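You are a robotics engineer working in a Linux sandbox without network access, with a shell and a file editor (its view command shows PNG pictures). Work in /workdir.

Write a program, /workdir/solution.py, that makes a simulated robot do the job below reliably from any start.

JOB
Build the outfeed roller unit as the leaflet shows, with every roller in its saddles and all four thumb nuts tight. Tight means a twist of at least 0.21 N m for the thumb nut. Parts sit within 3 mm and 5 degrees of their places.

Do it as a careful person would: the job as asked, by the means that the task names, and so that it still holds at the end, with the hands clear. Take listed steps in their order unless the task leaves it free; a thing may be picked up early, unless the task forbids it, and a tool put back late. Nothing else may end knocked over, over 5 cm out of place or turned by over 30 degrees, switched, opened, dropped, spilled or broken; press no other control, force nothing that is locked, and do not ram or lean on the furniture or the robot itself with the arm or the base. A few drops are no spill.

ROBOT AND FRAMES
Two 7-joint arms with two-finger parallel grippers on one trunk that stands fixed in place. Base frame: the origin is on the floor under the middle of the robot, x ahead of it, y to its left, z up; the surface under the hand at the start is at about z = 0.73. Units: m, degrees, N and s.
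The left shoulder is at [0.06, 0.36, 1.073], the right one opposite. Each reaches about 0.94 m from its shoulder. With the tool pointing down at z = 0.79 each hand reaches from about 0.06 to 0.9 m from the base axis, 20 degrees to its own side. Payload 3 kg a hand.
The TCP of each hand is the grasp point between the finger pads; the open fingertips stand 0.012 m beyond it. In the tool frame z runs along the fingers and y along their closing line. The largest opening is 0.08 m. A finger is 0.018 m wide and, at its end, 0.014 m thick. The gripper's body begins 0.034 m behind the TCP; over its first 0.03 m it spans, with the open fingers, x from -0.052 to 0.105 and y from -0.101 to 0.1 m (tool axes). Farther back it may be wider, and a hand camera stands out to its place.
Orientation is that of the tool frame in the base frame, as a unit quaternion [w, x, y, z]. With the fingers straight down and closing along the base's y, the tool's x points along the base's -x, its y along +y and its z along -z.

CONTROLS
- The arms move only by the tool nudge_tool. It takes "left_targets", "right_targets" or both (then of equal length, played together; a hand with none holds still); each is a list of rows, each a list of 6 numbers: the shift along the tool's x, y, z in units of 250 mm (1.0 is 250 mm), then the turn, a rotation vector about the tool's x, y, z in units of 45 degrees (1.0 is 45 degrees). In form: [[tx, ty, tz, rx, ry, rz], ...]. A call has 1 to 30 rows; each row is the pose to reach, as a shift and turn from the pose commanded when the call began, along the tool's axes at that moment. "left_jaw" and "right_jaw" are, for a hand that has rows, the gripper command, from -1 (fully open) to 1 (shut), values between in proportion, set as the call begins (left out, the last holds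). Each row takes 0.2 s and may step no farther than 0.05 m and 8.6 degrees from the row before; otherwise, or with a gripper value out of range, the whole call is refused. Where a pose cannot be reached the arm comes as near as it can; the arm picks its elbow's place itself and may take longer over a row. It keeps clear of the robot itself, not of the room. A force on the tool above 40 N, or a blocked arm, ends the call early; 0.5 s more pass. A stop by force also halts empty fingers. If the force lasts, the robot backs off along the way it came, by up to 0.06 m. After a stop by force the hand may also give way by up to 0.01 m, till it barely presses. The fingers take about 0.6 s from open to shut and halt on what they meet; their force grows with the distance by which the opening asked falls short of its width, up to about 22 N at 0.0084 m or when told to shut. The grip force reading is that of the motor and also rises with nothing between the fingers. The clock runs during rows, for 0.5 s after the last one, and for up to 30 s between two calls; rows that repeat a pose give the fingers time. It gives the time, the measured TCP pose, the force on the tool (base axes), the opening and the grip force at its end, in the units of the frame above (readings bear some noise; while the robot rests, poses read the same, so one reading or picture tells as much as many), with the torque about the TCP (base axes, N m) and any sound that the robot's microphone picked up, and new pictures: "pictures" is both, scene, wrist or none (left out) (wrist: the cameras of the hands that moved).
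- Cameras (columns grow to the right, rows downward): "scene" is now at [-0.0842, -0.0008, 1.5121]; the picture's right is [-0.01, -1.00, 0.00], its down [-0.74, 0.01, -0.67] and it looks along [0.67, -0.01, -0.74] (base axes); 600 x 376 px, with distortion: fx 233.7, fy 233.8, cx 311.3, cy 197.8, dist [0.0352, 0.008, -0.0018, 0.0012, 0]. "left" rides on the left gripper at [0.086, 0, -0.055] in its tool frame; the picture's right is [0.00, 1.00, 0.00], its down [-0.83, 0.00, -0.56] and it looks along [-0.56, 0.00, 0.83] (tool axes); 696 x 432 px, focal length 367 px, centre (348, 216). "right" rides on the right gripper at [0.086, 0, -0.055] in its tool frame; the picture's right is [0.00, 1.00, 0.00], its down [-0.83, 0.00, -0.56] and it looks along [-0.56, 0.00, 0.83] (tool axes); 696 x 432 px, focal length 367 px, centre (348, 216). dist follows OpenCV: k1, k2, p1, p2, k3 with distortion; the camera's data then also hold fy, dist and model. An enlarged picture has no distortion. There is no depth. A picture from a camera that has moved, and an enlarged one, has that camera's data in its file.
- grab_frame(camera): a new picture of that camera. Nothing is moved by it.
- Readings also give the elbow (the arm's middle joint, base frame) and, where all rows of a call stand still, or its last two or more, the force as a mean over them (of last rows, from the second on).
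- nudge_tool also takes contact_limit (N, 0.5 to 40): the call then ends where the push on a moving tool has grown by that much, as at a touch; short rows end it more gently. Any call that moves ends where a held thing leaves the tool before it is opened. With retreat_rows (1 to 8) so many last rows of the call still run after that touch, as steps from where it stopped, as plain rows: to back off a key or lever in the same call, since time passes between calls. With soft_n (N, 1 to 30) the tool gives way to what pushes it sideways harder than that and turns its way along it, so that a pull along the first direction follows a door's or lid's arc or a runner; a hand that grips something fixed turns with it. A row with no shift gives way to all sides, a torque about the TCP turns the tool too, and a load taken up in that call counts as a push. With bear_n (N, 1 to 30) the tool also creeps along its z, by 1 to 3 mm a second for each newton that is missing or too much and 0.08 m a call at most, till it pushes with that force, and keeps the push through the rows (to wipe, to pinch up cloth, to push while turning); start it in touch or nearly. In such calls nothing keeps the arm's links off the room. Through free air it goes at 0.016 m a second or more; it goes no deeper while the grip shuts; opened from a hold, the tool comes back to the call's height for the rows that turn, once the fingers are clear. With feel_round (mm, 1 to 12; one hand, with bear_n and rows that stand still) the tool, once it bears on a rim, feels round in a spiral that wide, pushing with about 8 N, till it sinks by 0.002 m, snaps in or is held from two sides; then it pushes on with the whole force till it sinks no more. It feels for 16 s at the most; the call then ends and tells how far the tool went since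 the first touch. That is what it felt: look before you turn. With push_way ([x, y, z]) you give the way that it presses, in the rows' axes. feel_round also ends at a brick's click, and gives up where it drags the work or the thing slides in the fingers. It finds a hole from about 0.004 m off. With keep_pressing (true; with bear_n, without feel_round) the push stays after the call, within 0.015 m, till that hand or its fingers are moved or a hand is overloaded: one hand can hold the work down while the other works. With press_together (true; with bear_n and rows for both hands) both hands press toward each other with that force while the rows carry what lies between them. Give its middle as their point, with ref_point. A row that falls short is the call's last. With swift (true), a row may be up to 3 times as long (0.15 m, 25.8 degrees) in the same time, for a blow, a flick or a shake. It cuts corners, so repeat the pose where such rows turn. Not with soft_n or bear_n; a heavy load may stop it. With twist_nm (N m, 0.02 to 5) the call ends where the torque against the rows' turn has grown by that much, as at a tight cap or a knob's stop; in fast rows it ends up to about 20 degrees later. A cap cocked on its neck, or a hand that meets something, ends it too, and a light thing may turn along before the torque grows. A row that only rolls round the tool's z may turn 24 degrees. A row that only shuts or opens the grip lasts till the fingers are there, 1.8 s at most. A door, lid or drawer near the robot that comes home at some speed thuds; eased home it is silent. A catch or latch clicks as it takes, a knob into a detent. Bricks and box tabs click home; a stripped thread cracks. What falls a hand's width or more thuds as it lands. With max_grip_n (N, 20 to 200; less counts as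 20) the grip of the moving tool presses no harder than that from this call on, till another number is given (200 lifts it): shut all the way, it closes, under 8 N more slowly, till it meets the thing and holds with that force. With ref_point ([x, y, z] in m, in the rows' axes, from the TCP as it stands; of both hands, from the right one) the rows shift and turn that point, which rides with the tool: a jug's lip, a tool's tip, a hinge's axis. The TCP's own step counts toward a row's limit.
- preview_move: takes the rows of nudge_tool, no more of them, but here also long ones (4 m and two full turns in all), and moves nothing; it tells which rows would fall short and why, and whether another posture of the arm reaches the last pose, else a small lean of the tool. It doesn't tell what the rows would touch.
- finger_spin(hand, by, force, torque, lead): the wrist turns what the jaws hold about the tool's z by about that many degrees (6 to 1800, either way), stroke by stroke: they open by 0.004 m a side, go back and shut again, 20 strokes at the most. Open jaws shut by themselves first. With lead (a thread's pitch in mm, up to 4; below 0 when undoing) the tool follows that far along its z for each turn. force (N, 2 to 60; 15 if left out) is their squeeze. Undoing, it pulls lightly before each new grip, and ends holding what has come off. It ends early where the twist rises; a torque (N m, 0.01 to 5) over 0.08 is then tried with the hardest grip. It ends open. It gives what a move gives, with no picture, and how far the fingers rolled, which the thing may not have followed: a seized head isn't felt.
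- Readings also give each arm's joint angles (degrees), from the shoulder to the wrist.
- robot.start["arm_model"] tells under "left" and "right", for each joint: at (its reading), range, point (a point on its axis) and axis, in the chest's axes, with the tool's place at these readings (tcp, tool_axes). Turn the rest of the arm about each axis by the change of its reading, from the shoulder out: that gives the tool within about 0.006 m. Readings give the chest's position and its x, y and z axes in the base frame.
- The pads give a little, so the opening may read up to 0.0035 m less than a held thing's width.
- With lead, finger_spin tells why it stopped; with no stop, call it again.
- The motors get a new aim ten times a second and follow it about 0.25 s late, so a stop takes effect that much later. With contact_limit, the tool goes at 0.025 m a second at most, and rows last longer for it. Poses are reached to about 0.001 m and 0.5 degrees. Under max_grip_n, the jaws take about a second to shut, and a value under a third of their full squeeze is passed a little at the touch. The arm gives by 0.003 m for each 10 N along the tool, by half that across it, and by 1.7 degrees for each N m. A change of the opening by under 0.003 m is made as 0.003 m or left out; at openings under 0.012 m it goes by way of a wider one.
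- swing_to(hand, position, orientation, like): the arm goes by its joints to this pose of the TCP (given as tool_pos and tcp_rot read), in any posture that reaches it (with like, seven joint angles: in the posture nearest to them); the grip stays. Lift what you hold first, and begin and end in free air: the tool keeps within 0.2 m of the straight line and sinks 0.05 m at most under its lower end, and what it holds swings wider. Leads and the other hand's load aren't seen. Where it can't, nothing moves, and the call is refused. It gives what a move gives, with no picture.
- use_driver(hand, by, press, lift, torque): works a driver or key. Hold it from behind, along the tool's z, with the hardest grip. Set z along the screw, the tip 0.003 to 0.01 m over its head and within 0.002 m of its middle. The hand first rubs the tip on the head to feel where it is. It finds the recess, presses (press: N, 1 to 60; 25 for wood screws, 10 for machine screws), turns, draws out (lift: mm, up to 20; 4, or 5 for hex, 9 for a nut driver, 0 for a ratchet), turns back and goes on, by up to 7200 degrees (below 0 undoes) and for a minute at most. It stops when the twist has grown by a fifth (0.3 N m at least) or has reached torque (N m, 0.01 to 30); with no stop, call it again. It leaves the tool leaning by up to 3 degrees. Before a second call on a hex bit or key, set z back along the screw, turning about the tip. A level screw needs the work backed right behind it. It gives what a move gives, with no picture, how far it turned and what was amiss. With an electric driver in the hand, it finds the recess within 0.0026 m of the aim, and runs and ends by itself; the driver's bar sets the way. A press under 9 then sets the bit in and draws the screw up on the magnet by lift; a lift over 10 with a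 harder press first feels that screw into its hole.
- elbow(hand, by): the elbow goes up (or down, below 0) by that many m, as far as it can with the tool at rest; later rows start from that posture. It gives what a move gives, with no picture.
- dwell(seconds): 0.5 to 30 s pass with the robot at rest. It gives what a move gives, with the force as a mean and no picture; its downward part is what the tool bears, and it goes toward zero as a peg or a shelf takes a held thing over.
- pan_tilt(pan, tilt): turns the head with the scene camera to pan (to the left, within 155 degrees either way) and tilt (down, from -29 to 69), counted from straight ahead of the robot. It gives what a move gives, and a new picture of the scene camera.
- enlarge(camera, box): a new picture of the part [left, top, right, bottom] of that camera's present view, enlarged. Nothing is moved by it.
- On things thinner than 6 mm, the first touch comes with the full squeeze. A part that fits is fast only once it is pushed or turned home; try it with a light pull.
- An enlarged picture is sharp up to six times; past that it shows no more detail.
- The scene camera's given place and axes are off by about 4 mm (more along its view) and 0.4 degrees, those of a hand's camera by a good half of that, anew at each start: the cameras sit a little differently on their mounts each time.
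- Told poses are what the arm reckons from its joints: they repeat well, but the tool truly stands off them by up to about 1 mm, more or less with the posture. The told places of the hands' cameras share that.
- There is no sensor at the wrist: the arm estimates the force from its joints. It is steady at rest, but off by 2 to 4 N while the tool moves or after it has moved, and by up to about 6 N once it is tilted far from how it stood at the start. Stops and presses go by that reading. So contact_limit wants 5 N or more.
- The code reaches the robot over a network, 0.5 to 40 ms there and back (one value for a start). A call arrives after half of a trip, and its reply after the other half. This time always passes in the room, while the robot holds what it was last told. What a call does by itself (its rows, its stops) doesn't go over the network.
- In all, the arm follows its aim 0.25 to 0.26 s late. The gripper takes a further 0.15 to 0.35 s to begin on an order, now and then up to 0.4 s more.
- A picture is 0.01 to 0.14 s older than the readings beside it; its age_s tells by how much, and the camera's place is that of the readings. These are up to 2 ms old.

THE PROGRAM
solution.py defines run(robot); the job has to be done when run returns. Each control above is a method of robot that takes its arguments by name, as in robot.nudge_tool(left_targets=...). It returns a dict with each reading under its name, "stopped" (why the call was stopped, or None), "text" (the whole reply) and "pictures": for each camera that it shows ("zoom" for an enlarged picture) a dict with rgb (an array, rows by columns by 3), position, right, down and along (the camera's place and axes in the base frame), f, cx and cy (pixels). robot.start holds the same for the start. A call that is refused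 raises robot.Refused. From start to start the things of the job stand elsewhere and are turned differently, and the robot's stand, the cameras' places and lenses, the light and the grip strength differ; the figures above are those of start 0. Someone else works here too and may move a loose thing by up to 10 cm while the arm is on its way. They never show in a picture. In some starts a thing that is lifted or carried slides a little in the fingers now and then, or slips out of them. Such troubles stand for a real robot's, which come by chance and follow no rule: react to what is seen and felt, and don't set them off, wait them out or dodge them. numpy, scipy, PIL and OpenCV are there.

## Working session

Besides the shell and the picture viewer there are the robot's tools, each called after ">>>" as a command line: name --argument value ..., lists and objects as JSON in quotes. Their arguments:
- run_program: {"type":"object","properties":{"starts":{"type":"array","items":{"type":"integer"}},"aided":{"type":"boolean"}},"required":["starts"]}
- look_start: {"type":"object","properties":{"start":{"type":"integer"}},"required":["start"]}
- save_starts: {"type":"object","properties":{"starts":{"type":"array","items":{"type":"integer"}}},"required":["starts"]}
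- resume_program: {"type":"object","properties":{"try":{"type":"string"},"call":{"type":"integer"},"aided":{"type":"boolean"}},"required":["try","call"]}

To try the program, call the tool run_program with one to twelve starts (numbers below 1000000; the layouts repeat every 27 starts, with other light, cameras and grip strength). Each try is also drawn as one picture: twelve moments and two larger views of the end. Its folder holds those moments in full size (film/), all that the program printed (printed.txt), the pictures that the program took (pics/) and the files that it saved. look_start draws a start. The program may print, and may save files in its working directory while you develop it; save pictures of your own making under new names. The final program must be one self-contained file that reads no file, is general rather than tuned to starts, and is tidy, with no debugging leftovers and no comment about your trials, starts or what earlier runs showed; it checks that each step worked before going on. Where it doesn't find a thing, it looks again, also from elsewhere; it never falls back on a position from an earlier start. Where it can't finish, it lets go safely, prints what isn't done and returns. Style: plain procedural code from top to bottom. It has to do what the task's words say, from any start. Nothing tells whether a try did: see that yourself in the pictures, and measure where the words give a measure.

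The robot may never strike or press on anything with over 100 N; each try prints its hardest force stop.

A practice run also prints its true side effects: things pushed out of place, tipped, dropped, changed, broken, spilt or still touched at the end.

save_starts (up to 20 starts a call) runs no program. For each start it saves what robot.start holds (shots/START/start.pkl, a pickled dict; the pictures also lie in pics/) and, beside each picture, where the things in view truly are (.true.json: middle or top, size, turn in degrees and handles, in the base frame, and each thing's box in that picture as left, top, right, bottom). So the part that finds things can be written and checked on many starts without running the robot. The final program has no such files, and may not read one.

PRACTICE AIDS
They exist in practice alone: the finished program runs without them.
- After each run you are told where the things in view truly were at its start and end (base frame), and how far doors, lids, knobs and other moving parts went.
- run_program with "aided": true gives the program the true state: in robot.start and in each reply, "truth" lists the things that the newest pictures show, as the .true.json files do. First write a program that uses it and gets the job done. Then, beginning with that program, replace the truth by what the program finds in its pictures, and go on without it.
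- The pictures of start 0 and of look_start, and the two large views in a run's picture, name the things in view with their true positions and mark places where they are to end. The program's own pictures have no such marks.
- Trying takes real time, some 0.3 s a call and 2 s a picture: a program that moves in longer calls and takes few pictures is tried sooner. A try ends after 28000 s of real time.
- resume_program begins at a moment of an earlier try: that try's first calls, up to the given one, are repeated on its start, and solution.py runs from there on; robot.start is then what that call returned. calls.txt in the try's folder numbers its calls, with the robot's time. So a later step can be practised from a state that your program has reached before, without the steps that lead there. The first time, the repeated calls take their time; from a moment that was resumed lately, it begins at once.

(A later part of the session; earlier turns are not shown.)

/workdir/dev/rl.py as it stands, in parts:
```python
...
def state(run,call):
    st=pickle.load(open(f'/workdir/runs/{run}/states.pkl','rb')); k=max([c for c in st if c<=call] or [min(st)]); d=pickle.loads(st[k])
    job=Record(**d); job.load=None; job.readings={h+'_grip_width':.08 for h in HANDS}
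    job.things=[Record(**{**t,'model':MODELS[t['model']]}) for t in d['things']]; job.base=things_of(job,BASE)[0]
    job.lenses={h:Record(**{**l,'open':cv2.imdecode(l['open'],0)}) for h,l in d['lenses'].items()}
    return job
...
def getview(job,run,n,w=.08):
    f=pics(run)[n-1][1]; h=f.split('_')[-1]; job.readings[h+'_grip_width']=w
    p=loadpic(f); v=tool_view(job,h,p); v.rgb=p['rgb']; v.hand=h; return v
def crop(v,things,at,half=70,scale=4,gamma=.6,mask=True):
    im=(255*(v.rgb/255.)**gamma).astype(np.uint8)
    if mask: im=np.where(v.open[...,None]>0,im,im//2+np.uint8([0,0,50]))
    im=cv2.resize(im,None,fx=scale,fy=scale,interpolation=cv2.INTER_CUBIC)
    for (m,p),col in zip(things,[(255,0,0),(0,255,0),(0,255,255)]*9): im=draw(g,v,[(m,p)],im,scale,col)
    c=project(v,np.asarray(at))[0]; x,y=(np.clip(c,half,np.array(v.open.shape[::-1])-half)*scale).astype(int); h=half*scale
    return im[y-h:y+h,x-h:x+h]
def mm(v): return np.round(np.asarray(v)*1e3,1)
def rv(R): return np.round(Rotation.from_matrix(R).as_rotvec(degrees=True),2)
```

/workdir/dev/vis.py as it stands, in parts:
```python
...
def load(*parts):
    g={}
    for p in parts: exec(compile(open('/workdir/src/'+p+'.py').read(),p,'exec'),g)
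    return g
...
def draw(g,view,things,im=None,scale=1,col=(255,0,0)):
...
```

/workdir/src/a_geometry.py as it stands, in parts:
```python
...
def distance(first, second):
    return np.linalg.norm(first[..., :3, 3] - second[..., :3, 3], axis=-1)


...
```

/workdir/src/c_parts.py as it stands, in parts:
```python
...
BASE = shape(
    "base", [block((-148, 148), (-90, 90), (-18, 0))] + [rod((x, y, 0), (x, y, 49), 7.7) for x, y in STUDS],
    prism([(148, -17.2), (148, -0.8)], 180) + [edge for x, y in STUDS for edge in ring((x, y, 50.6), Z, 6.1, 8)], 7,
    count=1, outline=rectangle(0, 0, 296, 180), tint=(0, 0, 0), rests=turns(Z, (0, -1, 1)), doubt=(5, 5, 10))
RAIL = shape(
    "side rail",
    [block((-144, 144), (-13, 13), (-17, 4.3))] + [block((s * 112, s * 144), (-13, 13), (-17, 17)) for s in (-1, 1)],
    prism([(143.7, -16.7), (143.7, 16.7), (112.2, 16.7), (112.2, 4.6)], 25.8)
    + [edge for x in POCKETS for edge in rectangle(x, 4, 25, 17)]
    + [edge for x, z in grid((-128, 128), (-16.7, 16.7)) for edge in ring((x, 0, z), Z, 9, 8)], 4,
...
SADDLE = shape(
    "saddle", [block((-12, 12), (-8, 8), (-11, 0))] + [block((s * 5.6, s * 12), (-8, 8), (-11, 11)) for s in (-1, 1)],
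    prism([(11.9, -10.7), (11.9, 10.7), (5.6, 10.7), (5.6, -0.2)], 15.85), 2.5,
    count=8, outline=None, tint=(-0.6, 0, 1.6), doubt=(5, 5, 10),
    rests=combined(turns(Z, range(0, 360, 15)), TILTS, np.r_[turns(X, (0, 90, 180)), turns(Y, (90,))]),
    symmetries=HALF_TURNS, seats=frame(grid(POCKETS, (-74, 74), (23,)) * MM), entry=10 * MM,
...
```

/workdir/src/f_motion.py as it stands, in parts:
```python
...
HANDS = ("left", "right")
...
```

```bash
cd /workdir; grep -v '^ *$' runs/013_start0/printed.txt | cut -c1-200
```

```text
go True t11.2 [ 0.73 -0.    0.87] lean 0 yaw 208 [  25   52    5   69   -4   59 -178] sw 4
go True t13.1 [0.52 0.11 0.87] lean 0 yaw 215 [  40   34    7  102   -6   45 -165] sw 4
go True t19.2 [ 0.45 -0.12  0.87] lean 6 yaw 7 [ 59   9 -26 142  13  36  14] sw -5
go True t20.9 [0.45 0.1  0.87] lean 0 yaw 11 [ 69  26 -20 117  13  39  30] sw -10
go True t23.6 [ 0.66 -0.2   0.87] lean 15 yaw 30 [ 40  36 -27 100   9  61 -19] sw -16
go True t26.3 [ 0.54 -0.13  0.87] lean 18 yaw 89 [ 29  20  -7 122  22  51 -82] sw -4
go True t28.2 [0.66 0.08 0.87] lean 0 yaw 71 [ 45  49 -12  76  11  57 -41] sw -10
go True t32.3 [ 0.69 -0.37  0.87] lean 6 yaw 190 [  -5   31    4  104    2   49 -193] sw 2
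go True t41.1 [ 0.63 -0.34  0.87] lean 8 yaw -102 [ 53  37 -53 116  32  52  84] sw -31
go True t45.7 [ 0.34 -0.24  0.87] lean 27 yaw 29 [ 82  -8 -54 156 -23  55  18] sw 7
go True t49.8 [ 0.43 -0.3   0.87] lean 0 yaw -76 [ 61  -7 -55 160 -14  25  96] sw 7
go True t58.8 [0.33 0.03 0.87] lean 21 yaw 208 [  93   14  -32  136  -18   41 -133] sw -6
go True t61.5 [ 0.64 -0.23  0.87] lean 0 yaw 205 [  40   27  -28  118   18   40 -204] sw -14
go True t69.7 [ 0.47 -0.15  0.87] lean 0 yaw -71 [109  42 -79 140  60  49  56] sw -44
go True t75.2 [0.36 0.03 0.87] lean 30 yaw 85 [134  38 -67 146  29  11 -39] sw -37
go True t79.3 [ 0.51 -0.23  0.87] lean 21 yaw 196 [  82   13  -62  149  -26   18 -151] sw -10
swing  t84.6 [ 0.35 -0.5   1.05] lean 0 yaw 0 [-25 -41   0 159   0  62 -26] sw 0
t: 84.6
left_tool_pos: [0.3497, 0.4999, 1.0499]
left_tcp_rot: [0.0, -0.001, 1.0, -0.001]
left_contact_force: [0.4, -1.0, -0.8]
left_moment: [0.17, 0.18, 0.08]
left_grip_width: 0.08
left_finger_force: 0.1
left_joint angles: [-11.1, -41.8, -14.2, 158.7, -10.5, 62.6, -16.8]
left_elbow: [-0.0919, 0.3509
go True t90.5 [0.73 0.   0.87] lean 0 yaw -208 [  24   52    7   70   -6   59 -177] sw 6
   elbow 1.7mm t91.3 [0.73 0.   0.87] lean 0 yaw -208 [  24   52    7   70   -6   59 -177] sw 6
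t: 91.3
left_tool_pos: [0.7275, 0.0028, 0.8686]
left_tcp_rot: [0.0, 0.971, -0.239, -0.002]
left_contact_force: [-0.7, 0.1, 0.4]
left_moment: [0.07, -0.05, 0.14]
left_grip_width: 0.08
left_finger_force: 0.1
left_joint angles: [23.7, 51.8, 6.6, 69.6, -6.0, 59.1, -176.7]
left_elbow: [0.3301, 0.2309, 1.2041]
left hand out of reach, approached as far as the arm can: row 1
right_tool_pos: [0.3499, -0.5, 1.0501]
right_tcp_rot: [0.002, -0.002, 1.0, 0.002]
right_contact_force: [-0.9, -1.0, -1.6]
right_moment: [0.23, -0.13, 0.04]
right_grip_width: 0.08
right_finger_force: 0.1
right_joint angles: [-25.3, -40.7, -0.5, 159.0, -0.1, 61.6, -25.9]
right_elbow: [-0.07, -0.299, 1.3659]
chest position: [-0.0001, 0.0, 1.073]
chest axes: [[1.0, 0.0, 0.0], [0.0, 1.0, 0.0], [0.0, 0.0, 1.0]]
head pan, tilt: [-0.6, 47.9]
go True t93.3 [ 0.52 -0.11  0.87] lean 0 yaw -215 [  36   34   11  102   -9   45 -164] sw 7
   elbow 1.0mm t94.1 [ 0.52 -0.11  0.87] lean 0 yaw -215 [  36   34   11  102   -8   45 -164] sw 7
go True t100.2 [0.45 0.12 0.87] lean 6 yaw -7 [ 55   8 -22 142  11  36  17] sw -4
   elbow 0.7mm t101.0 [0.45 0.12 0.87] lean 6 yaw -7 [ 55   8 -22 142  11  36  17] sw -4
go True t102.8 [ 0.45 -0.1   0.87] lean 0 yaw -11 [ 66  26 -16 117  11  39  31] sw -8
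   elbow 0.3mm t103.6 [ 0.45 -0.1   0.87] lean 0 yaw -11 [ 66  25 -16 117  11  39  31] sw -8
go True t106.1 [0.66 0.2  0.87] lean 16 yaw -30 [ 38  36 -24 100   7  61 -17] sw -14
   elbow 1.6mm t107.2 [0.66 0.2  0.87] lean 16 yaw -30 [ 27  34 -11 100  -2  61 -12] sw -6
go True t110.1 [0.54 0.13 0.87] lean 18 yaw -89 [ 13  21   9 122  15  50 -78] sw 2
   elbow 0.7mm t110.9 [0.54 0.13 0.87] lean 18 yaw -89 [ 13  21   9 122  15  50 -78] sw 2
go True t113.0 [ 0.66 -0.08  0.87] lean 0 yaw -71 [ 35  48   2  77  -2  56 -35] sw 1
   elbow 0.5mm t113.8 [ 0.66 -0.08  0.87] lean 0 yaw -71 [ 35  48   2  77  -2  56 -35] sw 2
go True t117.7 [0.69 0.37 0.87] lean 6 yaw -190 [ -19   32   19  105   -9   49 -186] sw 11
   elbow 0.9mm t118.5 [0.69 0.37 0.87] lean 6 yaw -190 [ -19   32   19  105   -9   49 -186] sw 11
go True t127.5 [0.63 0.34 0.87] lean 8 yaw 101 [ 36  28 -35 117  15  48  94] sw -17
   elbow 0.6mm t128.5 [0.63 0.34 0.87] lean 8 yaw 101 [ 28  26 -26 117   8  47  99] sw -12
go True t133.0 [0.34 0.24 0.87] lean 27 yaw -29 [ 38  -5 -10 157 -16  53  13] sw 1
   elbow 0.3mm t133.8 [0.34 0.24 0.87] lean 27 yaw -29 [ 38  -5 -10 157 -16  53  13] sw 1
go True t137.9 [0.43 0.3  0.87] lean 0 yaw 76 [ 23  -5 -15 160  -2  24  87] sw 1
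   elbow 0.5mm t138.8 [0.43 0.3  0.87] lean 0 yaw 76 [ 23  -5 -15 160  -2  24  87] sw 1
go True t147.8 [ 0.33 -0.03  0.87] lean 21 yaw -208 [  45   12   15  135  -32   45 -124] sw 5
   elbow 1.5mm t148.6 [ 0.33 -0.03  0.87] lean 21 yaw -208 [  45   12   15  136  -32   45 -124] sw 5
go True t151.3 [0.63 0.23 0.87] lean 0 yaw -205 [   8   24    5  118   -3   38 -189] sw 2
   elbow 1.2mm t152.1 [0.63 0.23 0.87] lean 0 yaw -205 [   8   24    5  118   -3   38 -189] sw 2
go True t160.3 [0.47 0.15 0.87] lean 0 yaw 71 [ 59   8 -32 145   9  29  91] sw -5
   elbow 0.4mm t161.1 [0.47 0.15 0.87] lean 0 yaw 70 [ 59   8 -32 145   9  29  90] sw -5
go True t166.7 [ 0.36 -0.03  0.87] lean 30 yaw -85 [ 80  11 -26 142 -62  23  27] sw -1
   elbow 0.4mm t167.5 [ 0.36 -0.03  0.87] lean 30 yaw -85 [ 80  11 -26 142 -62  23  27] sw -1
go True t171.6 [0.51 0.23 0.87] lean 21 yaw -196 [  50    8  -33  147  -42   22 -140] sw -2
   elbow 0.6mm t172.4 [0.51 0.23 0.87] lean 21 yaw -196 [  50    8  -33  147  -42   22 -139] sw -2
swing  t177.5 [0.35 0.5  1.05] lean 0 yaw 0 [-25 -41  -1 159   0  62 -26] sw 0
t: 177.5
left_tool_pos: [0.3495, 0.4996, 1.0499]
left_tcp_rot: [0.0, 0.0, 1.0, -0.001]
left_contact_force: [0.2, 0.0, 0.2]
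left_moment: [0.15, 0.1, 0.03]
left_grip_width: 0.08
left_finger_force: 0.0
left_joint angles: [-25.2, -40.7, -0.6, 159.0, -0.3, 61.8, -25.5]
left_elbow: [-0.0699, 0.2999, 1.365
```

```bash
cd /workdir; sed -n 1,140p runs/012_start1/printed.txt | grep -v '^ *$' | cut -c1-150 | sed -n '2,4p;40,100p'; cat > dev/t1.py <<'E'
from rl import *
for run in ('012_start0','012_start1','012_start8','012_start2'):
    job=state(run,0)
    for h in HANDS: print(run,h,mm(job.corrections[h][:3,3]),rv(job.corrections[h][:3,:3]))
L=pickle.load(open('runs/012_start1/log.pkl','rb'))
print(L[5][3][:2])
E
./py dev/t1.py
```

```text
[71 c74 p61] == side rail try 0 at [430  59 756] up [ 0. -0.  1.] real 164
[108 c76 p61]    move right True err [ 0.3 -0.7 -1.8] [-0.3  0.1 -0.4] goal [475 -32 848] lean 0 [33.1, 18.6, 4.9, 131.8, -3.6, 29.7, -48.8]
[110 c79 p63]  found True seat None sup 0.77 moved [0.6 0.  0.1] terr [-0.4 -0.1  0.2]
[167 c132 p83]  insert True
[172 c138 p85]   unit True [ 0.1 -0.1  0.1] [0.01, -0.01, 0.02]
[172 c138 p85]  found True seat 3 sup 0.75 moved [-0.5 -0.1  0.6] terr [-0.1 -0.3 -0.5]
[172 c138 p85] == saddle try 0 at [ 355 -138  737] up [-0.  1.  0.] real 230
[178 c139 p85]    move right True err [0.4 0.3 1.8] [-0.3  0.2 -0.1] goal [ 350 -500 1050] lean 0 [20.2, -53.6, -41.4, 156.4, -34.3, 72.7, 4.3]
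[186 c143 p87]  found True seat None sup 0.83 moved [-0.2  0.9  0.4] terr [-1.3  0.9  0.2]
[186 c143 p87]  grip left c17.1 w24+11 lean 47 held [ 0. -0. 15.]
[193 c147 p87]  take left
[193 c148 p88]   load True w23.2 sup 0.66 d [0.2 0.  0.2] [ 0.  -0.2  0. ]
[193 c148 p88]  insert False
[197 c150 p88]    STOP nudge_tool stopped in row 3 (left hand): the force on the tool changed by as much as was asked; the commanded pose now lies on 
[198 c150 p88]    move left False err [-0.2 -0.6  1.9] [ 0.1 -0.2  0.1] goal [433 -44 765] lean 21 [11.5, 42.6, 32.5, 113.9, -10.5, 44.8, -128.6]
[203 c156 p90]  found True seat None sup 0.70 moved [ 5.1  2.  -0.4] terr [0.1 0.9 1.8]
[203 c156 p90]  set_down None
[203 c156 p90] == saddle try 0 at [ 424 -190  748] up [ 0. -0.  1.] real 254
[209 c160 p92]  found True seat None sup 0.79 moved [-0.  -0.4  1. ] terr [-1.1 -0.6 -0.2]
[209 c160 p92]  grip left c2.9 w24+25 lean 0 held [-0. -0. 15.]
[215 c164 p92]  take left
[215 c165 p93]   load True w23.2 sup 0.56 d [-0.8  0.1 -0.6] [ 0.   1.6 -0. ]
[219 c167 p94]   load True w23.2 sup 0.60 d [-0.  -0.  -0.1] [-0.   0.1 -0. ]
[219 c167 p94]   unit True [-0.5  1.9  0.6] [0.0, -0.0, -0.09]
[221 c169 p95]   load True w23.2 sup 0.65 d [0.1 0.  0.1] [ 0. -0. -0.]
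[221 c169 p95]   unit True [0.8 0.3 1.1] [0.01, -0.01, 0.07]
[221 c170 p95]    STOP nudge_tool stopped in row 2 (left hand): the force on the tool changed by as much as was asked; the commanded pose now lies on 
[222 c170 p95]    move left False err [ 0.8 -0.   9.6] [0.1 0.4 0.1] goal [642  92 794] lean 2 [1.5, 42.0, 24.6, 103.2, -23.7, 42.0, -141.0]
[222 c171 p96]   load True w23.2 sup 0.65 d [-0.  0. -0.] [-0.  0.  0.]
[224 c174 p97]   load True w23.2 sup 0.65 d [0. 0. 0.] [ 0. -0. -0.]
[224 c174 p97]   unit True [ 0.2 -0.1  0.2] [-0.0, -0.0, -0.02]
[224 c175 p97]    STOP nudge_tool stopped in row 3 (left hand): the force on the tool changed by as much as was asked; the commanded pose now lies on 
[226 c175 p97]    move left False err [ 1.7 -0.9  9.4] [-0.4 -0.1  0.1] goal [642  92 794] lean 2 [1.2, 42.0, 24.9, 103.4, -23.8, 41.2, -141.1]
[226 c176 p98]   load True w23.2 sup 0.64 d [ 0. -0.  0.] [-0.  0.  0.]
[228 c179 p99]   load True w23.2 sup 0.66 d [-0. -0. -0.] [ 0. -0. -0.]
[228 c179 p99]   unit True [ 0.  -0.   0.1] [-0.0, 0.0, 0.0]
[228 c180 p99]    STOP nudge_tool stopped in row 2 (left hand): the force on the tool changed by as much as was asked; the commanded pose now lies on 
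[230 c180 p99]    move left False err [0.2 0.2 9.4] [-0.3  0.   0.1] goal [643  92 795] lean 2 [1.0, 42.0, 25.1, 103.4, -23.8, 41.4, -141.2]
[230 c181 p100]   load True w23.2 sup 0.64 d [0. 0. 0.] [-0.  0.  0.]
[231 c184 p101]   load True w23.2 sup 0.64 d [-0. -0.  0.] [ 0. -0. -0.]
[231 c184 p101]   unit True [ 0.1 -0.   0.1] [0.0, 0.0, -0.01]
[231 c185 p101]    STOP nudge_tool stopped in row 2 (left hand): the force on the tool changed by as much as was asked; the commanded pose now lies on
[233 c185 p101]    move left False err [0.2 0.3 9.2] [0.1 0.  0.1] goal [641  92 795] lean 2 [1.2, 41.8, 24.9, 103.6, -24.2, 41.6, -140.6]
[233 c186 p102]   load True w23.2 sup 0.67 d [0. 0. 0.] [-0. -0.  0.]
[234 c187 p102]  insert False
[245 c195 p104]   unit True [-1.4 -1.5  0.1] [-0.01, -0.0, -0.08]
[245 c195 p104]  found True seat None sup 0.71 moved [-1.3  0.2 -0.6] terr [-0.  -1.2 -0.1]
[245 c195 p104]  set_down None
[245 c195 p104] == saddle try 0 at [ 734 -242  748] up [0. 0. 1.] real 289
[254 c200 p106]  found True seat None sup 0.81 moved [-0.1  0.1  0.6] terr [-0.7 -0.1 -0.5]
[254 c200 p106]  grip right c4.3 w16+25 lean 1 held [ 0.  -0.  12.5]
[259 c204 p106]  take right
[259 c205 p107]   load True w15.5 sup 0.71 d [-0.2 -0.  -0.1] [ 0.   0.1 -0. ]
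[262 c207 p108]   load True w15.5 sup 0.70 d [ 0.1 -0.   0. ] [-0.  0.  0.]
[262 c207 p108]   unit True [ 1.4 -0.9 -0.6] [0.0, 0.0, 0.03]
[263 c209 p109]   load True w15.5 sup 0.79 d [ 0.  -0.   0.1] [-0.   0.2  0. ]
[263 c209 p109]   unit True [-0.1  0.1 -0.3] [0.0, 0.01, 0.04]
[265 c211 p110]   load True w15.5 sup 0.48 d [0.1 0.  0. ] [-0.   0.1  0. ]
[265 c211 p110]  insert True
[269 c217 p112]   unit True [ 0.2 -0.4 -0.1] [0.0, 0.01, 0.01]
[269 c217 p112]  found True seat 4 sup 0.68 moved [-0.3 -0.6  0.7] terr [-0.3 -1.2  0.8]
[269 c217 p112] == saddle try 0 at [ 598 -212  749] up [0. 0. 1.] real 305
[274 c221 p114]  found True seat None sup 0.81 moved [ 0.   0.3 -0. ] terr [-0.7  0.2 -0.7]
[274 c221 p114]  grip right c6.4 w16+11 lean 1 held [-4.  -0.  12.5]
012_start0 left [-1.1 -0.7 -2.6] [ 0.02 -0.12 -0.3 ]
012_start0 right [ 2.1 -0.4 -3.9] [-0.   -0.07 -0.2 ]
012_start1 left [-1.7  2.7  0.4] [0.   0.03 0.1 ]
012_start1 right [ 0.2 -0.3 -2.7] [ 0.01 -0.03 -0.07]
012_start8 left [-1.7 -0.2 -2.3] [ 0.02 -0.06 -0.06]
012_start8 right [ 0.7  1.4 -0.8] [ 0.   -0.01 -0.01]
012_start2 left [-1.8 -1.2  2.3] [ 0.02 -0.05 -0.06]
012_start2 right [1.2 0.8 3.1] [ 0.01 -0.15 -0.29]
[{'name': 'side rail', 'centre': [0.493, 0.06, 0.837], 'size': [0.288, 0.026, 0.034], 'yaw': -90.0, 'tilt': 1, 'foot_top_z': [0.819, 0.854]}, {'name': 'keeper strip', 'centre': [0.56, -0.252, 0.753], 'size': [0.288, 0.022, 0.008], 'yaw': 0.0, 'tilt': 0, 'foot_top_z': [0.749, 0.757]}]
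```

```bash
cd /workdir; cat > dev/t1.py <<'E'
from rl import *
import sys
for run in ('012_start0','012_start1','012_start8'):
    L=pickle.load(open(f'runs/{run}/log.pkl','rb')); print(run)
    job=state(run,0); 
    last=None
    for i,e in enumerate(L):
        if e[0]=='load' and e[4]['model']=='saddle' and i+1<len(L) and L[i+1][0]=='unit' and len(L[i+1][1])==2 and L[i+1][4]:
            v=e[1][0]; 
            if last and v['n']-last<3: last=v['n']; continue
            last=v['n']
            nxt=L[i+2]; held=nxt[4]['held'] if nxt[0]=='load' else None
            if held is None: continue
            base=[t for t in nxt[2] if t['model']=='base'][0]['pose']
            P=v['tool']@held
            T=[t for t in e[3] if 'saddle' in t['name']]; R=[t for t in e[3] if 'rail' in t['name']]
            t=min(T,key=lambda t:np.linalg.norm(P[:3,3]-t['centre']))
            le=P[:3,3]-t['centre']
            rails=[(base@s)[:3,3] for s in RAIL.seats]
            re=[min((r-t_['centre'] for r in rails),key=np.linalg.norm) for t_ in R]
            print(v['n'],e[5][0],'w%.0f'%(e[4]['width']*1e3),'yaw %4.0f'%np.degrees(np.arctan2(-v['tool'][1,0],-v['tool'][0,0])),'load err',mm(le),'rails err',[mm(r).tolist() for r in re],'tilt',t['tilt'],t['yaw'], 'est', rv(P[:3,:3]))
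E
./py dev/t1.py
```

```text
012_start0
82 l w24 yaw    0 load err [ 1.  -0.2  0.4] rails err [[-0.3, -0.6, 1.1], [-1.3, -0.9, 1.1]] tilt 3 -90.0 est [ 0.01 -0.06 90.34]
92 l w24 yaw    0 load err [-0.6 -0.6  0.4] rails err [[0.3, 0.3, 1.2], [-0.7, -0.9, 1.2]] tilt 1 91.0 est [ 0.16  0.25 90.36]
100 l w24 yaw -180 load err [ 1.3 -0.   1.2] rails err [[0.5, 0.4, 0.8], [-0.5, -0.1, 0.8]] tilt 1 -89.0 est [  0.15   0.11 -89.93]
108 l w24 yaw  180 load err [ 0.3 -0.1 -0.2] rails err [[1.7, 0.8, 1.0], [0.7, 0.2, 1.0]] tilt 1 90.0 est [  0.39   0.23 -89.84]
122 r w16 yaw   90 load err [-0.2  0.6  0.1] rails err [[-0.0, -0.6, 1.2], [-1.0, -0.8, 1.2]] tilt 0 90.0 est [ 0.02 -0.04 90.21]
130 r w16 yaw   90 load err [-0.4  0.8 -0.1] rails err [[0.7, 0.7, 0.9], [-1.3, -0.4, 0.9]] tilt 1 -91.0 est [-0.18 -0.19 89.83]
139 r w16 yaw   90 load err [-0.4  0.2 -0.6] rails err [[0.0, 0.1, 0.7], [-1.0, -0.2, 0.7]] tilt 1 90.0 est [-0.33 -0.22 90.15]
147 r w16 yaw   90 load err [-0.  -0.4 -0.1] rails err [[-0.1, 0.9, 0.4], [-1.1, -0.2, 0.4]] tilt 0 90.0 est [ 0.14 -0.31 90.29]
157 l w16 yaw  -90 load err [0.3 0.5 0.5] rails err [[1.4, 0.9, 1.2], [0.4, 0.7, 1.2]] tilt 1 -90.0 est [  0.18   0.14 -90.06]
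012_start1
82 r w24 yaw    0 load err [ 0.9 -0.7 -1.3] rails err [[-0.2, -1.2, -0.5], [-1.2, -0.4, -0.6]] tilt 1 -90.0 est [ 0.37  0.26 90.07]
95 l w24 yaw -180 load err [-1.7  1.   0.5] rails err [[0.2, 1.9, 1.2], [-0.8, 1.7, 1.3]] tilt 1 -90.0 est [  0.3    0.06 -89.98]
109 r w16 yaw   90 load err [ 0.1 -0.6  0. ] rails err [[0.5, -0.5, 0.8], [-0.5, -0.8, 0.8]] tilt 1 -90.0 est [-0.05  0.02 90.17]
117 r w16 yaw   90 load err [-0.  -0.4 -0.6] rails err [[-0.3, -0.7, 0.4], [-1.3, -1.2, 0.4]] tilt 0 90.0 est [ 0.41  0.2  89.84]
125 l w24 yaw -180 load err [-2.8  0.4 -0.8] rails err [[0.3, 2.4, 1.4], [-0.7, 1.2, 1.4]] tilt 2 91.0 est [ -0.05   0.36 -89.83]
150 l w24 yaw    0 load err [ 0.1 -0.9 -0.9] rails err [[-0.1, -0.3, 0.2], [-1.1, -1.7, 0.2]] tilt 1 90.0 est [-0.34  0.09 90.06]
160 l w24 yaw    0 load err [ 1.   0.  -1.5] rails err [[1.2, -0.1, 0.2], [0.2, -1.0, 0.2]] tilt 1 -90.0 est [-0.16 -0.08 90.01]
012_start8
78 r w24 yaw   -1 load err [ 0.6 -0.9  0.4] rails err [[0.4, -0.1, 1.0], [0.4, -0.5, 1.0]] tilt 2 90.0 est [ 0.13  0.19 89.33]
86 r w24 yaw   -0 load err [-0.  -1.1  0.7] rails err [[0.7, 0.5, 1.1], [0.7, -0.4, 1.1]] tilt 2 -90.0 est [ 0.03 -0.31 89.59]
98 r w24 yaw   -0 load err [ 0.5 -0.3  0.7] rails err [[-1.6, -0.2, 0.9], [0.4, -0.6, 0.9]] tilt 1 -90.0 est [-0.3  -0.13 89.76]
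106 r w24 yaw -180 load err [-0.3 -0.3  0.4] rails err [[0.6, 0.4, 0.4], [2.6, 0.5, 0.4]] tilt 1 -90.0 est [  0.03   0.12 -89.94]
116 r w16 yaw   90 load err [ 1.5  0.3 -0.4] rails err [[0.4, 1.1, -0.5], [2.4, 0.7, -0.5]] tilt 1 -91.0 est [-0.13 -0.22 90.12]
128 r w16 yaw   90 load err [ 0.4 -0.2  0.6] rails err [[-0.6, 0.8, -0.5], [1.4, 0.1, -0.5]] tilt 0 -89.0 est [ 0.14 -0.38 89.88]
141 r w16 yaw   90 load err [ 0.8 -0.3  1. ] rails err [[0.8, 0.1, 0.1], [1.8, -0.1, 0.1]] tilt 2 90.0 est [ 0.21 -0.03 90.06]
204 l w16 yaw  -90 load err [-1.   1.6  0.1] rails err [[-1.1, -0.5, -1.3], [-0.2, 0.6, -1.3]] tilt 1 -90.0 est [  0.22   0.42 -89.81]
```

```bash
cd /workdir; cat > dev/t1.py <<'E'
from rl import *
run='012_start1'
L=pickle.load(open(f'runs/{run}/log.pkl','rb')); job=state(run,0); ims=[]
for i,e in enumerate(L):
    if e[0]=='load' and e[1][0]['n'] in (93,95,96,125,126,150):
        n=e[1][0]['n']; v=getview(job,run,n,e[4]['width']-.0008); nxt=[x for x in L[i+1:] if x[0]=='load'][0]
        held=nxt[4]['held']; P=v.tool@held
        base=[t for t in nxt[2] if t['model']=='base'][0]['pose']
        ims.append(crop(v,[(SADDLE,P)]+[(RAIL,base@s) for s in RAIL.seats[1:]],P[:3,3],75,4,mask=False))
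cv2.imwrite('v/a.png',np.vstack([np.hstack(ims[:3]),np.hstack(ims[3:6])])[...,::-1])
E
./py dev/t1.py
```

```text
(no output)
```

View /workdir/v/a.png

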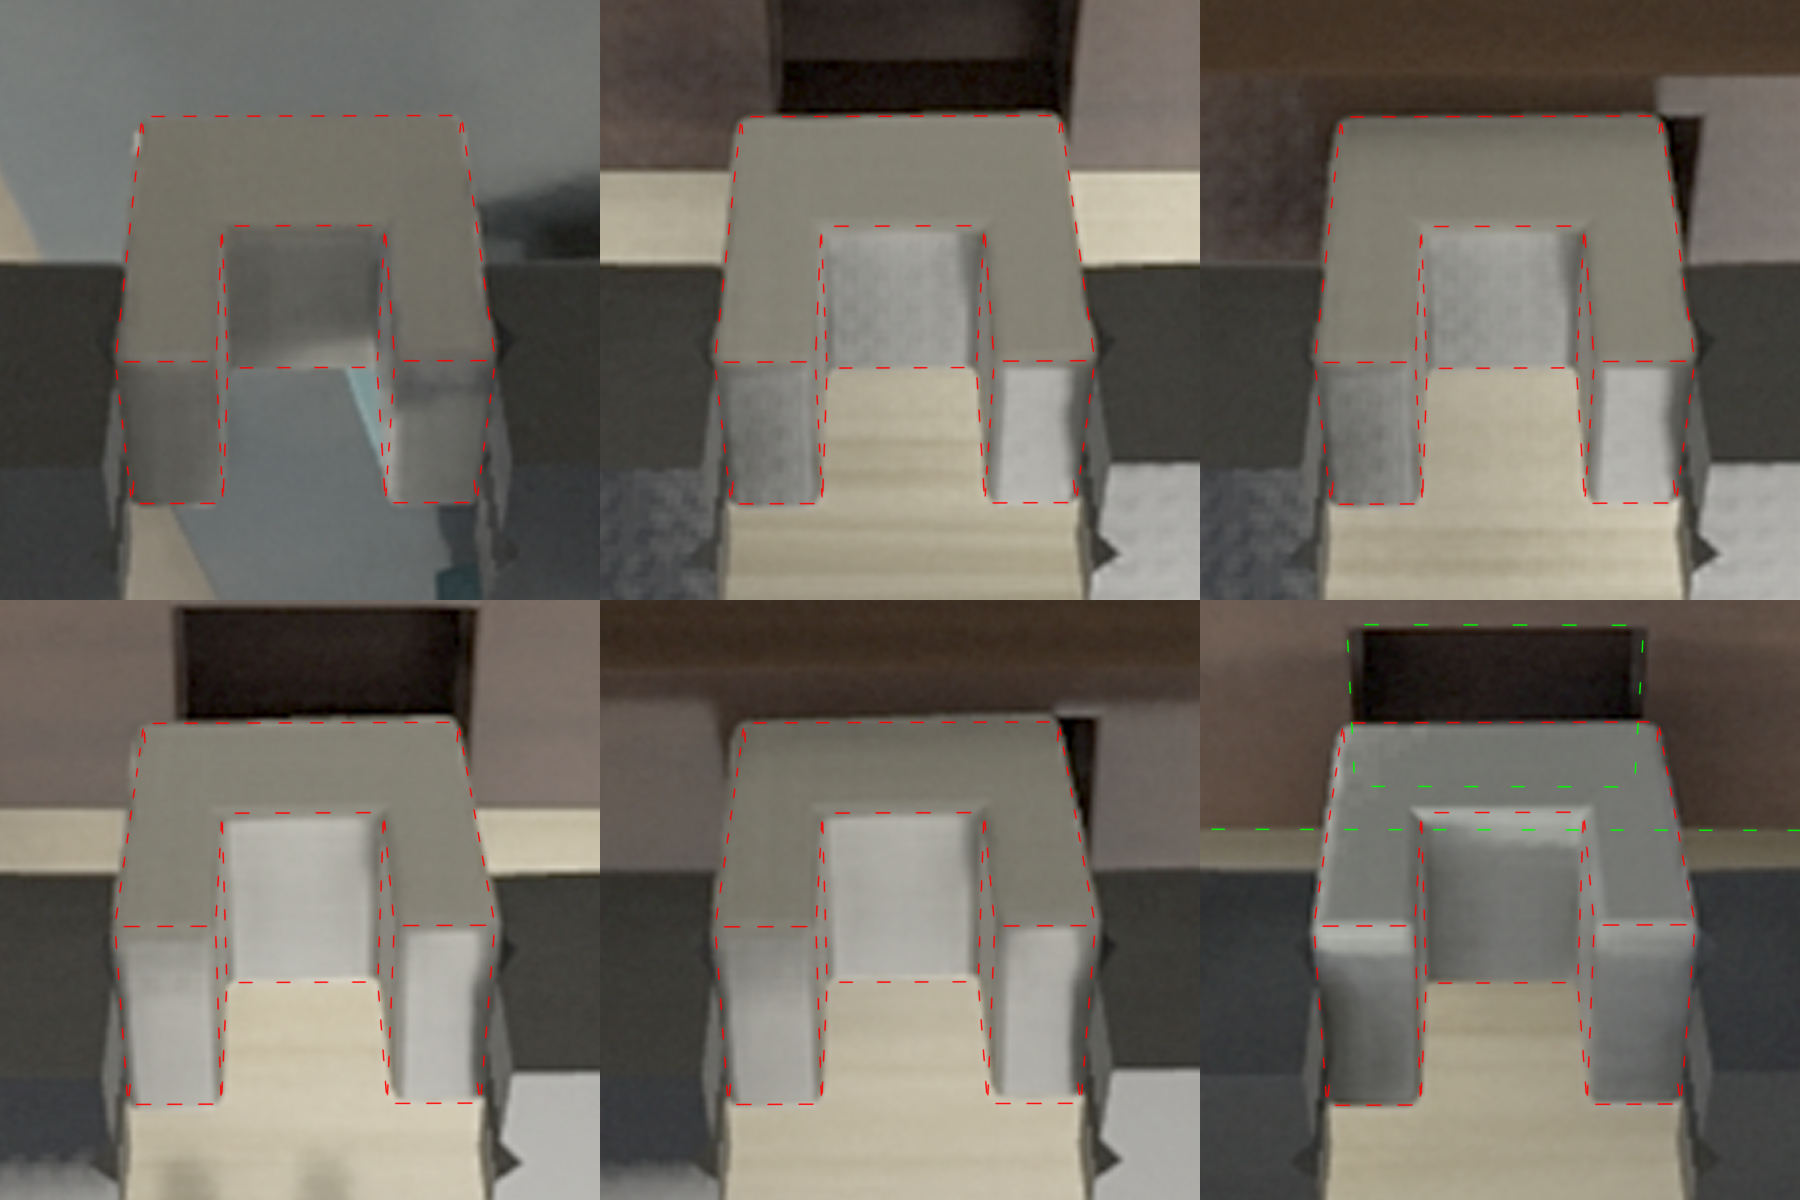

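```bash
cd /workdir; cat > dev/t1.py <<'E'
from rl import *
run='012_start1'
L=pickle.load(open(f'runs/{run}/log.pkl','rb')); job=state(run,0); ims=[]
for i,e in enumerate(L):
    if e[0]=='unit' and e[1][-1]['n'] in (125,):
        nxt=L[i+1]; base=[t for t in nxt[2] if t['model']=='base'][0]['pose']
        for pv in e[1]:
            v=getview(job,run,pv['n'],.0232); v.open=cv2.imdecode(pv['open'],0)
            im=(255*(v.rgb/255.)**.6).astype(np.uint8); im=np.where(v.open[...,None]>0,im,im//2+np.uint8([0,0,50])); im=cv2.resize(im,None,fx=2,fy=2,interpolation=cv2.INTER_CUBIC)
            ims.append(draw(g,v,[(BASE,base)]+[(RAIL,base@s) for s in RAIL.seats],im,2,(0,255,0)))
cv2.imwrite('v/a.png',np.vstack(ims)[...,::-1])
E
./py dev/t1.py
```

```text
(no output)
```

View /workdir/v/a.png

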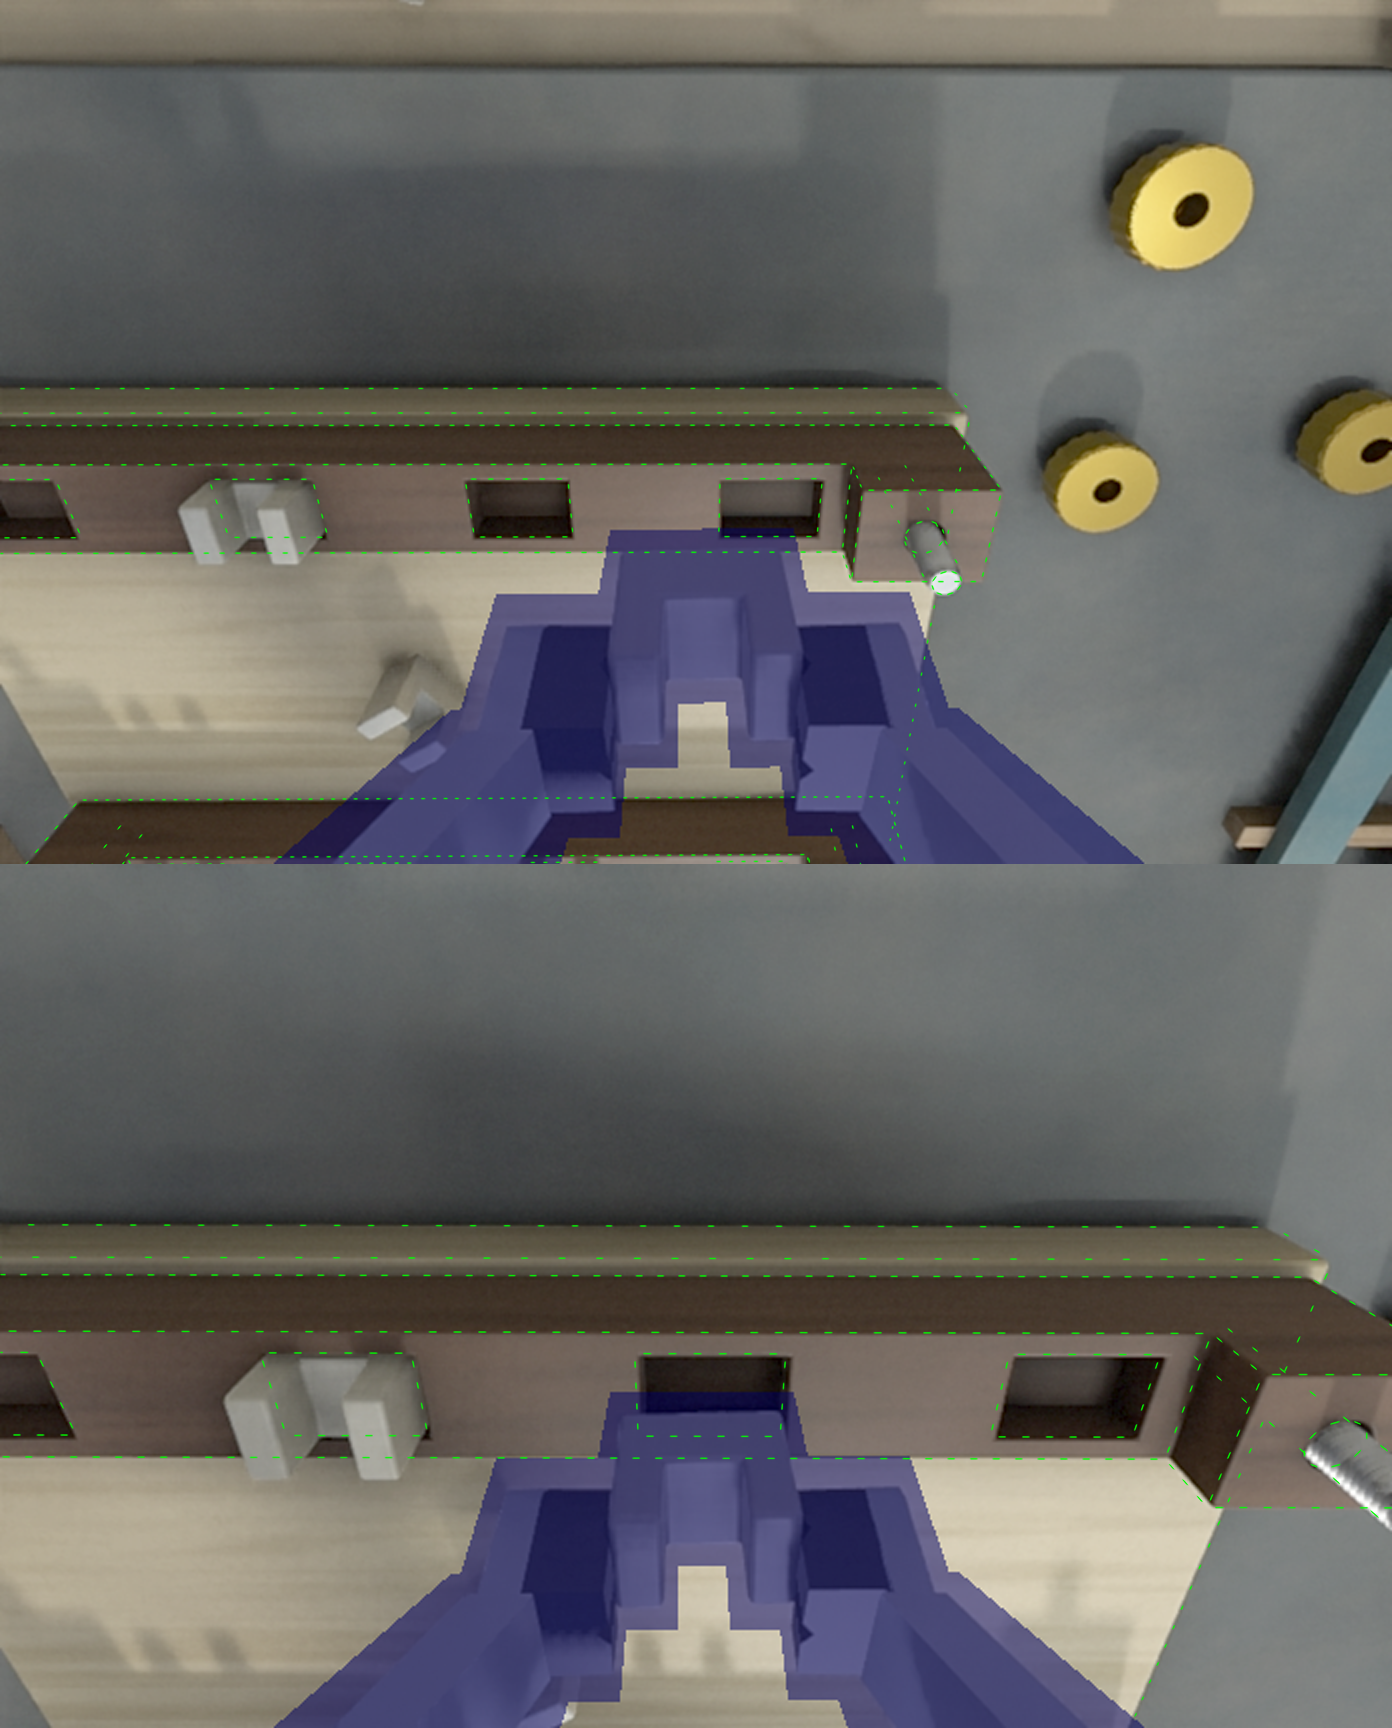

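```bash
cd /workdir; cat > dev/t1.py <<'E'
from rl import *
run='012_start1'
L=pickle.load(open(f'runs/{run}/log.pkl','rb')); job=state(run,0); ims=[]
for i,e in enumerate(L):
    if e[0]=='load' and e[1][0]['n'] in (96,126,128):
        n=e[1][0]['n']; v=getview(job,run,n,e[4]['width']-.0008)
        held=e[4]['held']; P=v.tool@held
        base=[t for t in e[2] if t['model']=='base'][0]['pose']
        seats=base@SADDLE.seats; s=seats[distance(seats,P).argmin()]
        print(n,mm((P-s)[:3,3]),[ (t['name'],t['centre'],t['yaw'],t['tilt']) for t in e[3] if 'rail' in t['name'] or np.linalg.norm(P[:3,3]-t['centre'])<.01], mm(P[:3,3]), mm(s[:3,3]))
        im=(255*(v.rgb/255.)**.6).astype(np.uint8);  im=cv2.resize(im,None,fx=2.5,fy=2.5,interpolation=cv2.INTER_CUBIC)
        im=draw(g,v,[(RAIL,base@s) for s in RAIL.seats],im,2.5,(0,255,0)); im=draw(g,v,[(SADDLE,P)],im,2.5,(255,0,0))
        ims.append(im[450:950])
cv2.imwrite('v/a.png',np.vstack(ims)[...,::-1])
E
./py dev/t1.py
```

```text
96 [0.2 1.6 9. ] [('side rail', [0.493, 0.06, 0.774], -90.0, 0), ('side rail', [0.642, 0.06, 0.774], -90.0, 0), ('nylon saddle', [0.643, 0.093, 0.79], -90.0, 2)] [641.5  94.4 790.3] [641.3  92.7 781.3]
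126 [-0.3  1.   7.9] [('side rail', [0.493, 0.059, 0.774], -90.0, 0), ('side rail', [0.642, 0.06, 0.774], -90.0, 0), ('nylon saddle', [0.643, 0.031, 0.79], 91.0, 1)] [640.9  31.2 789.3] [641.3  30.2 781.4]
128 [-0.4  1.   7.5] [('side rail', [0.493, 0.059, 0.774], -90.0, 0), ('side rail', [0.642, 0.06, 0.774], -90.0, 0), ('nylon saddle', [0.643, 0.03, 0.79], 91.0, 1)] [641.2  31.2 789.2] [641.6  30.2 781.8]
```

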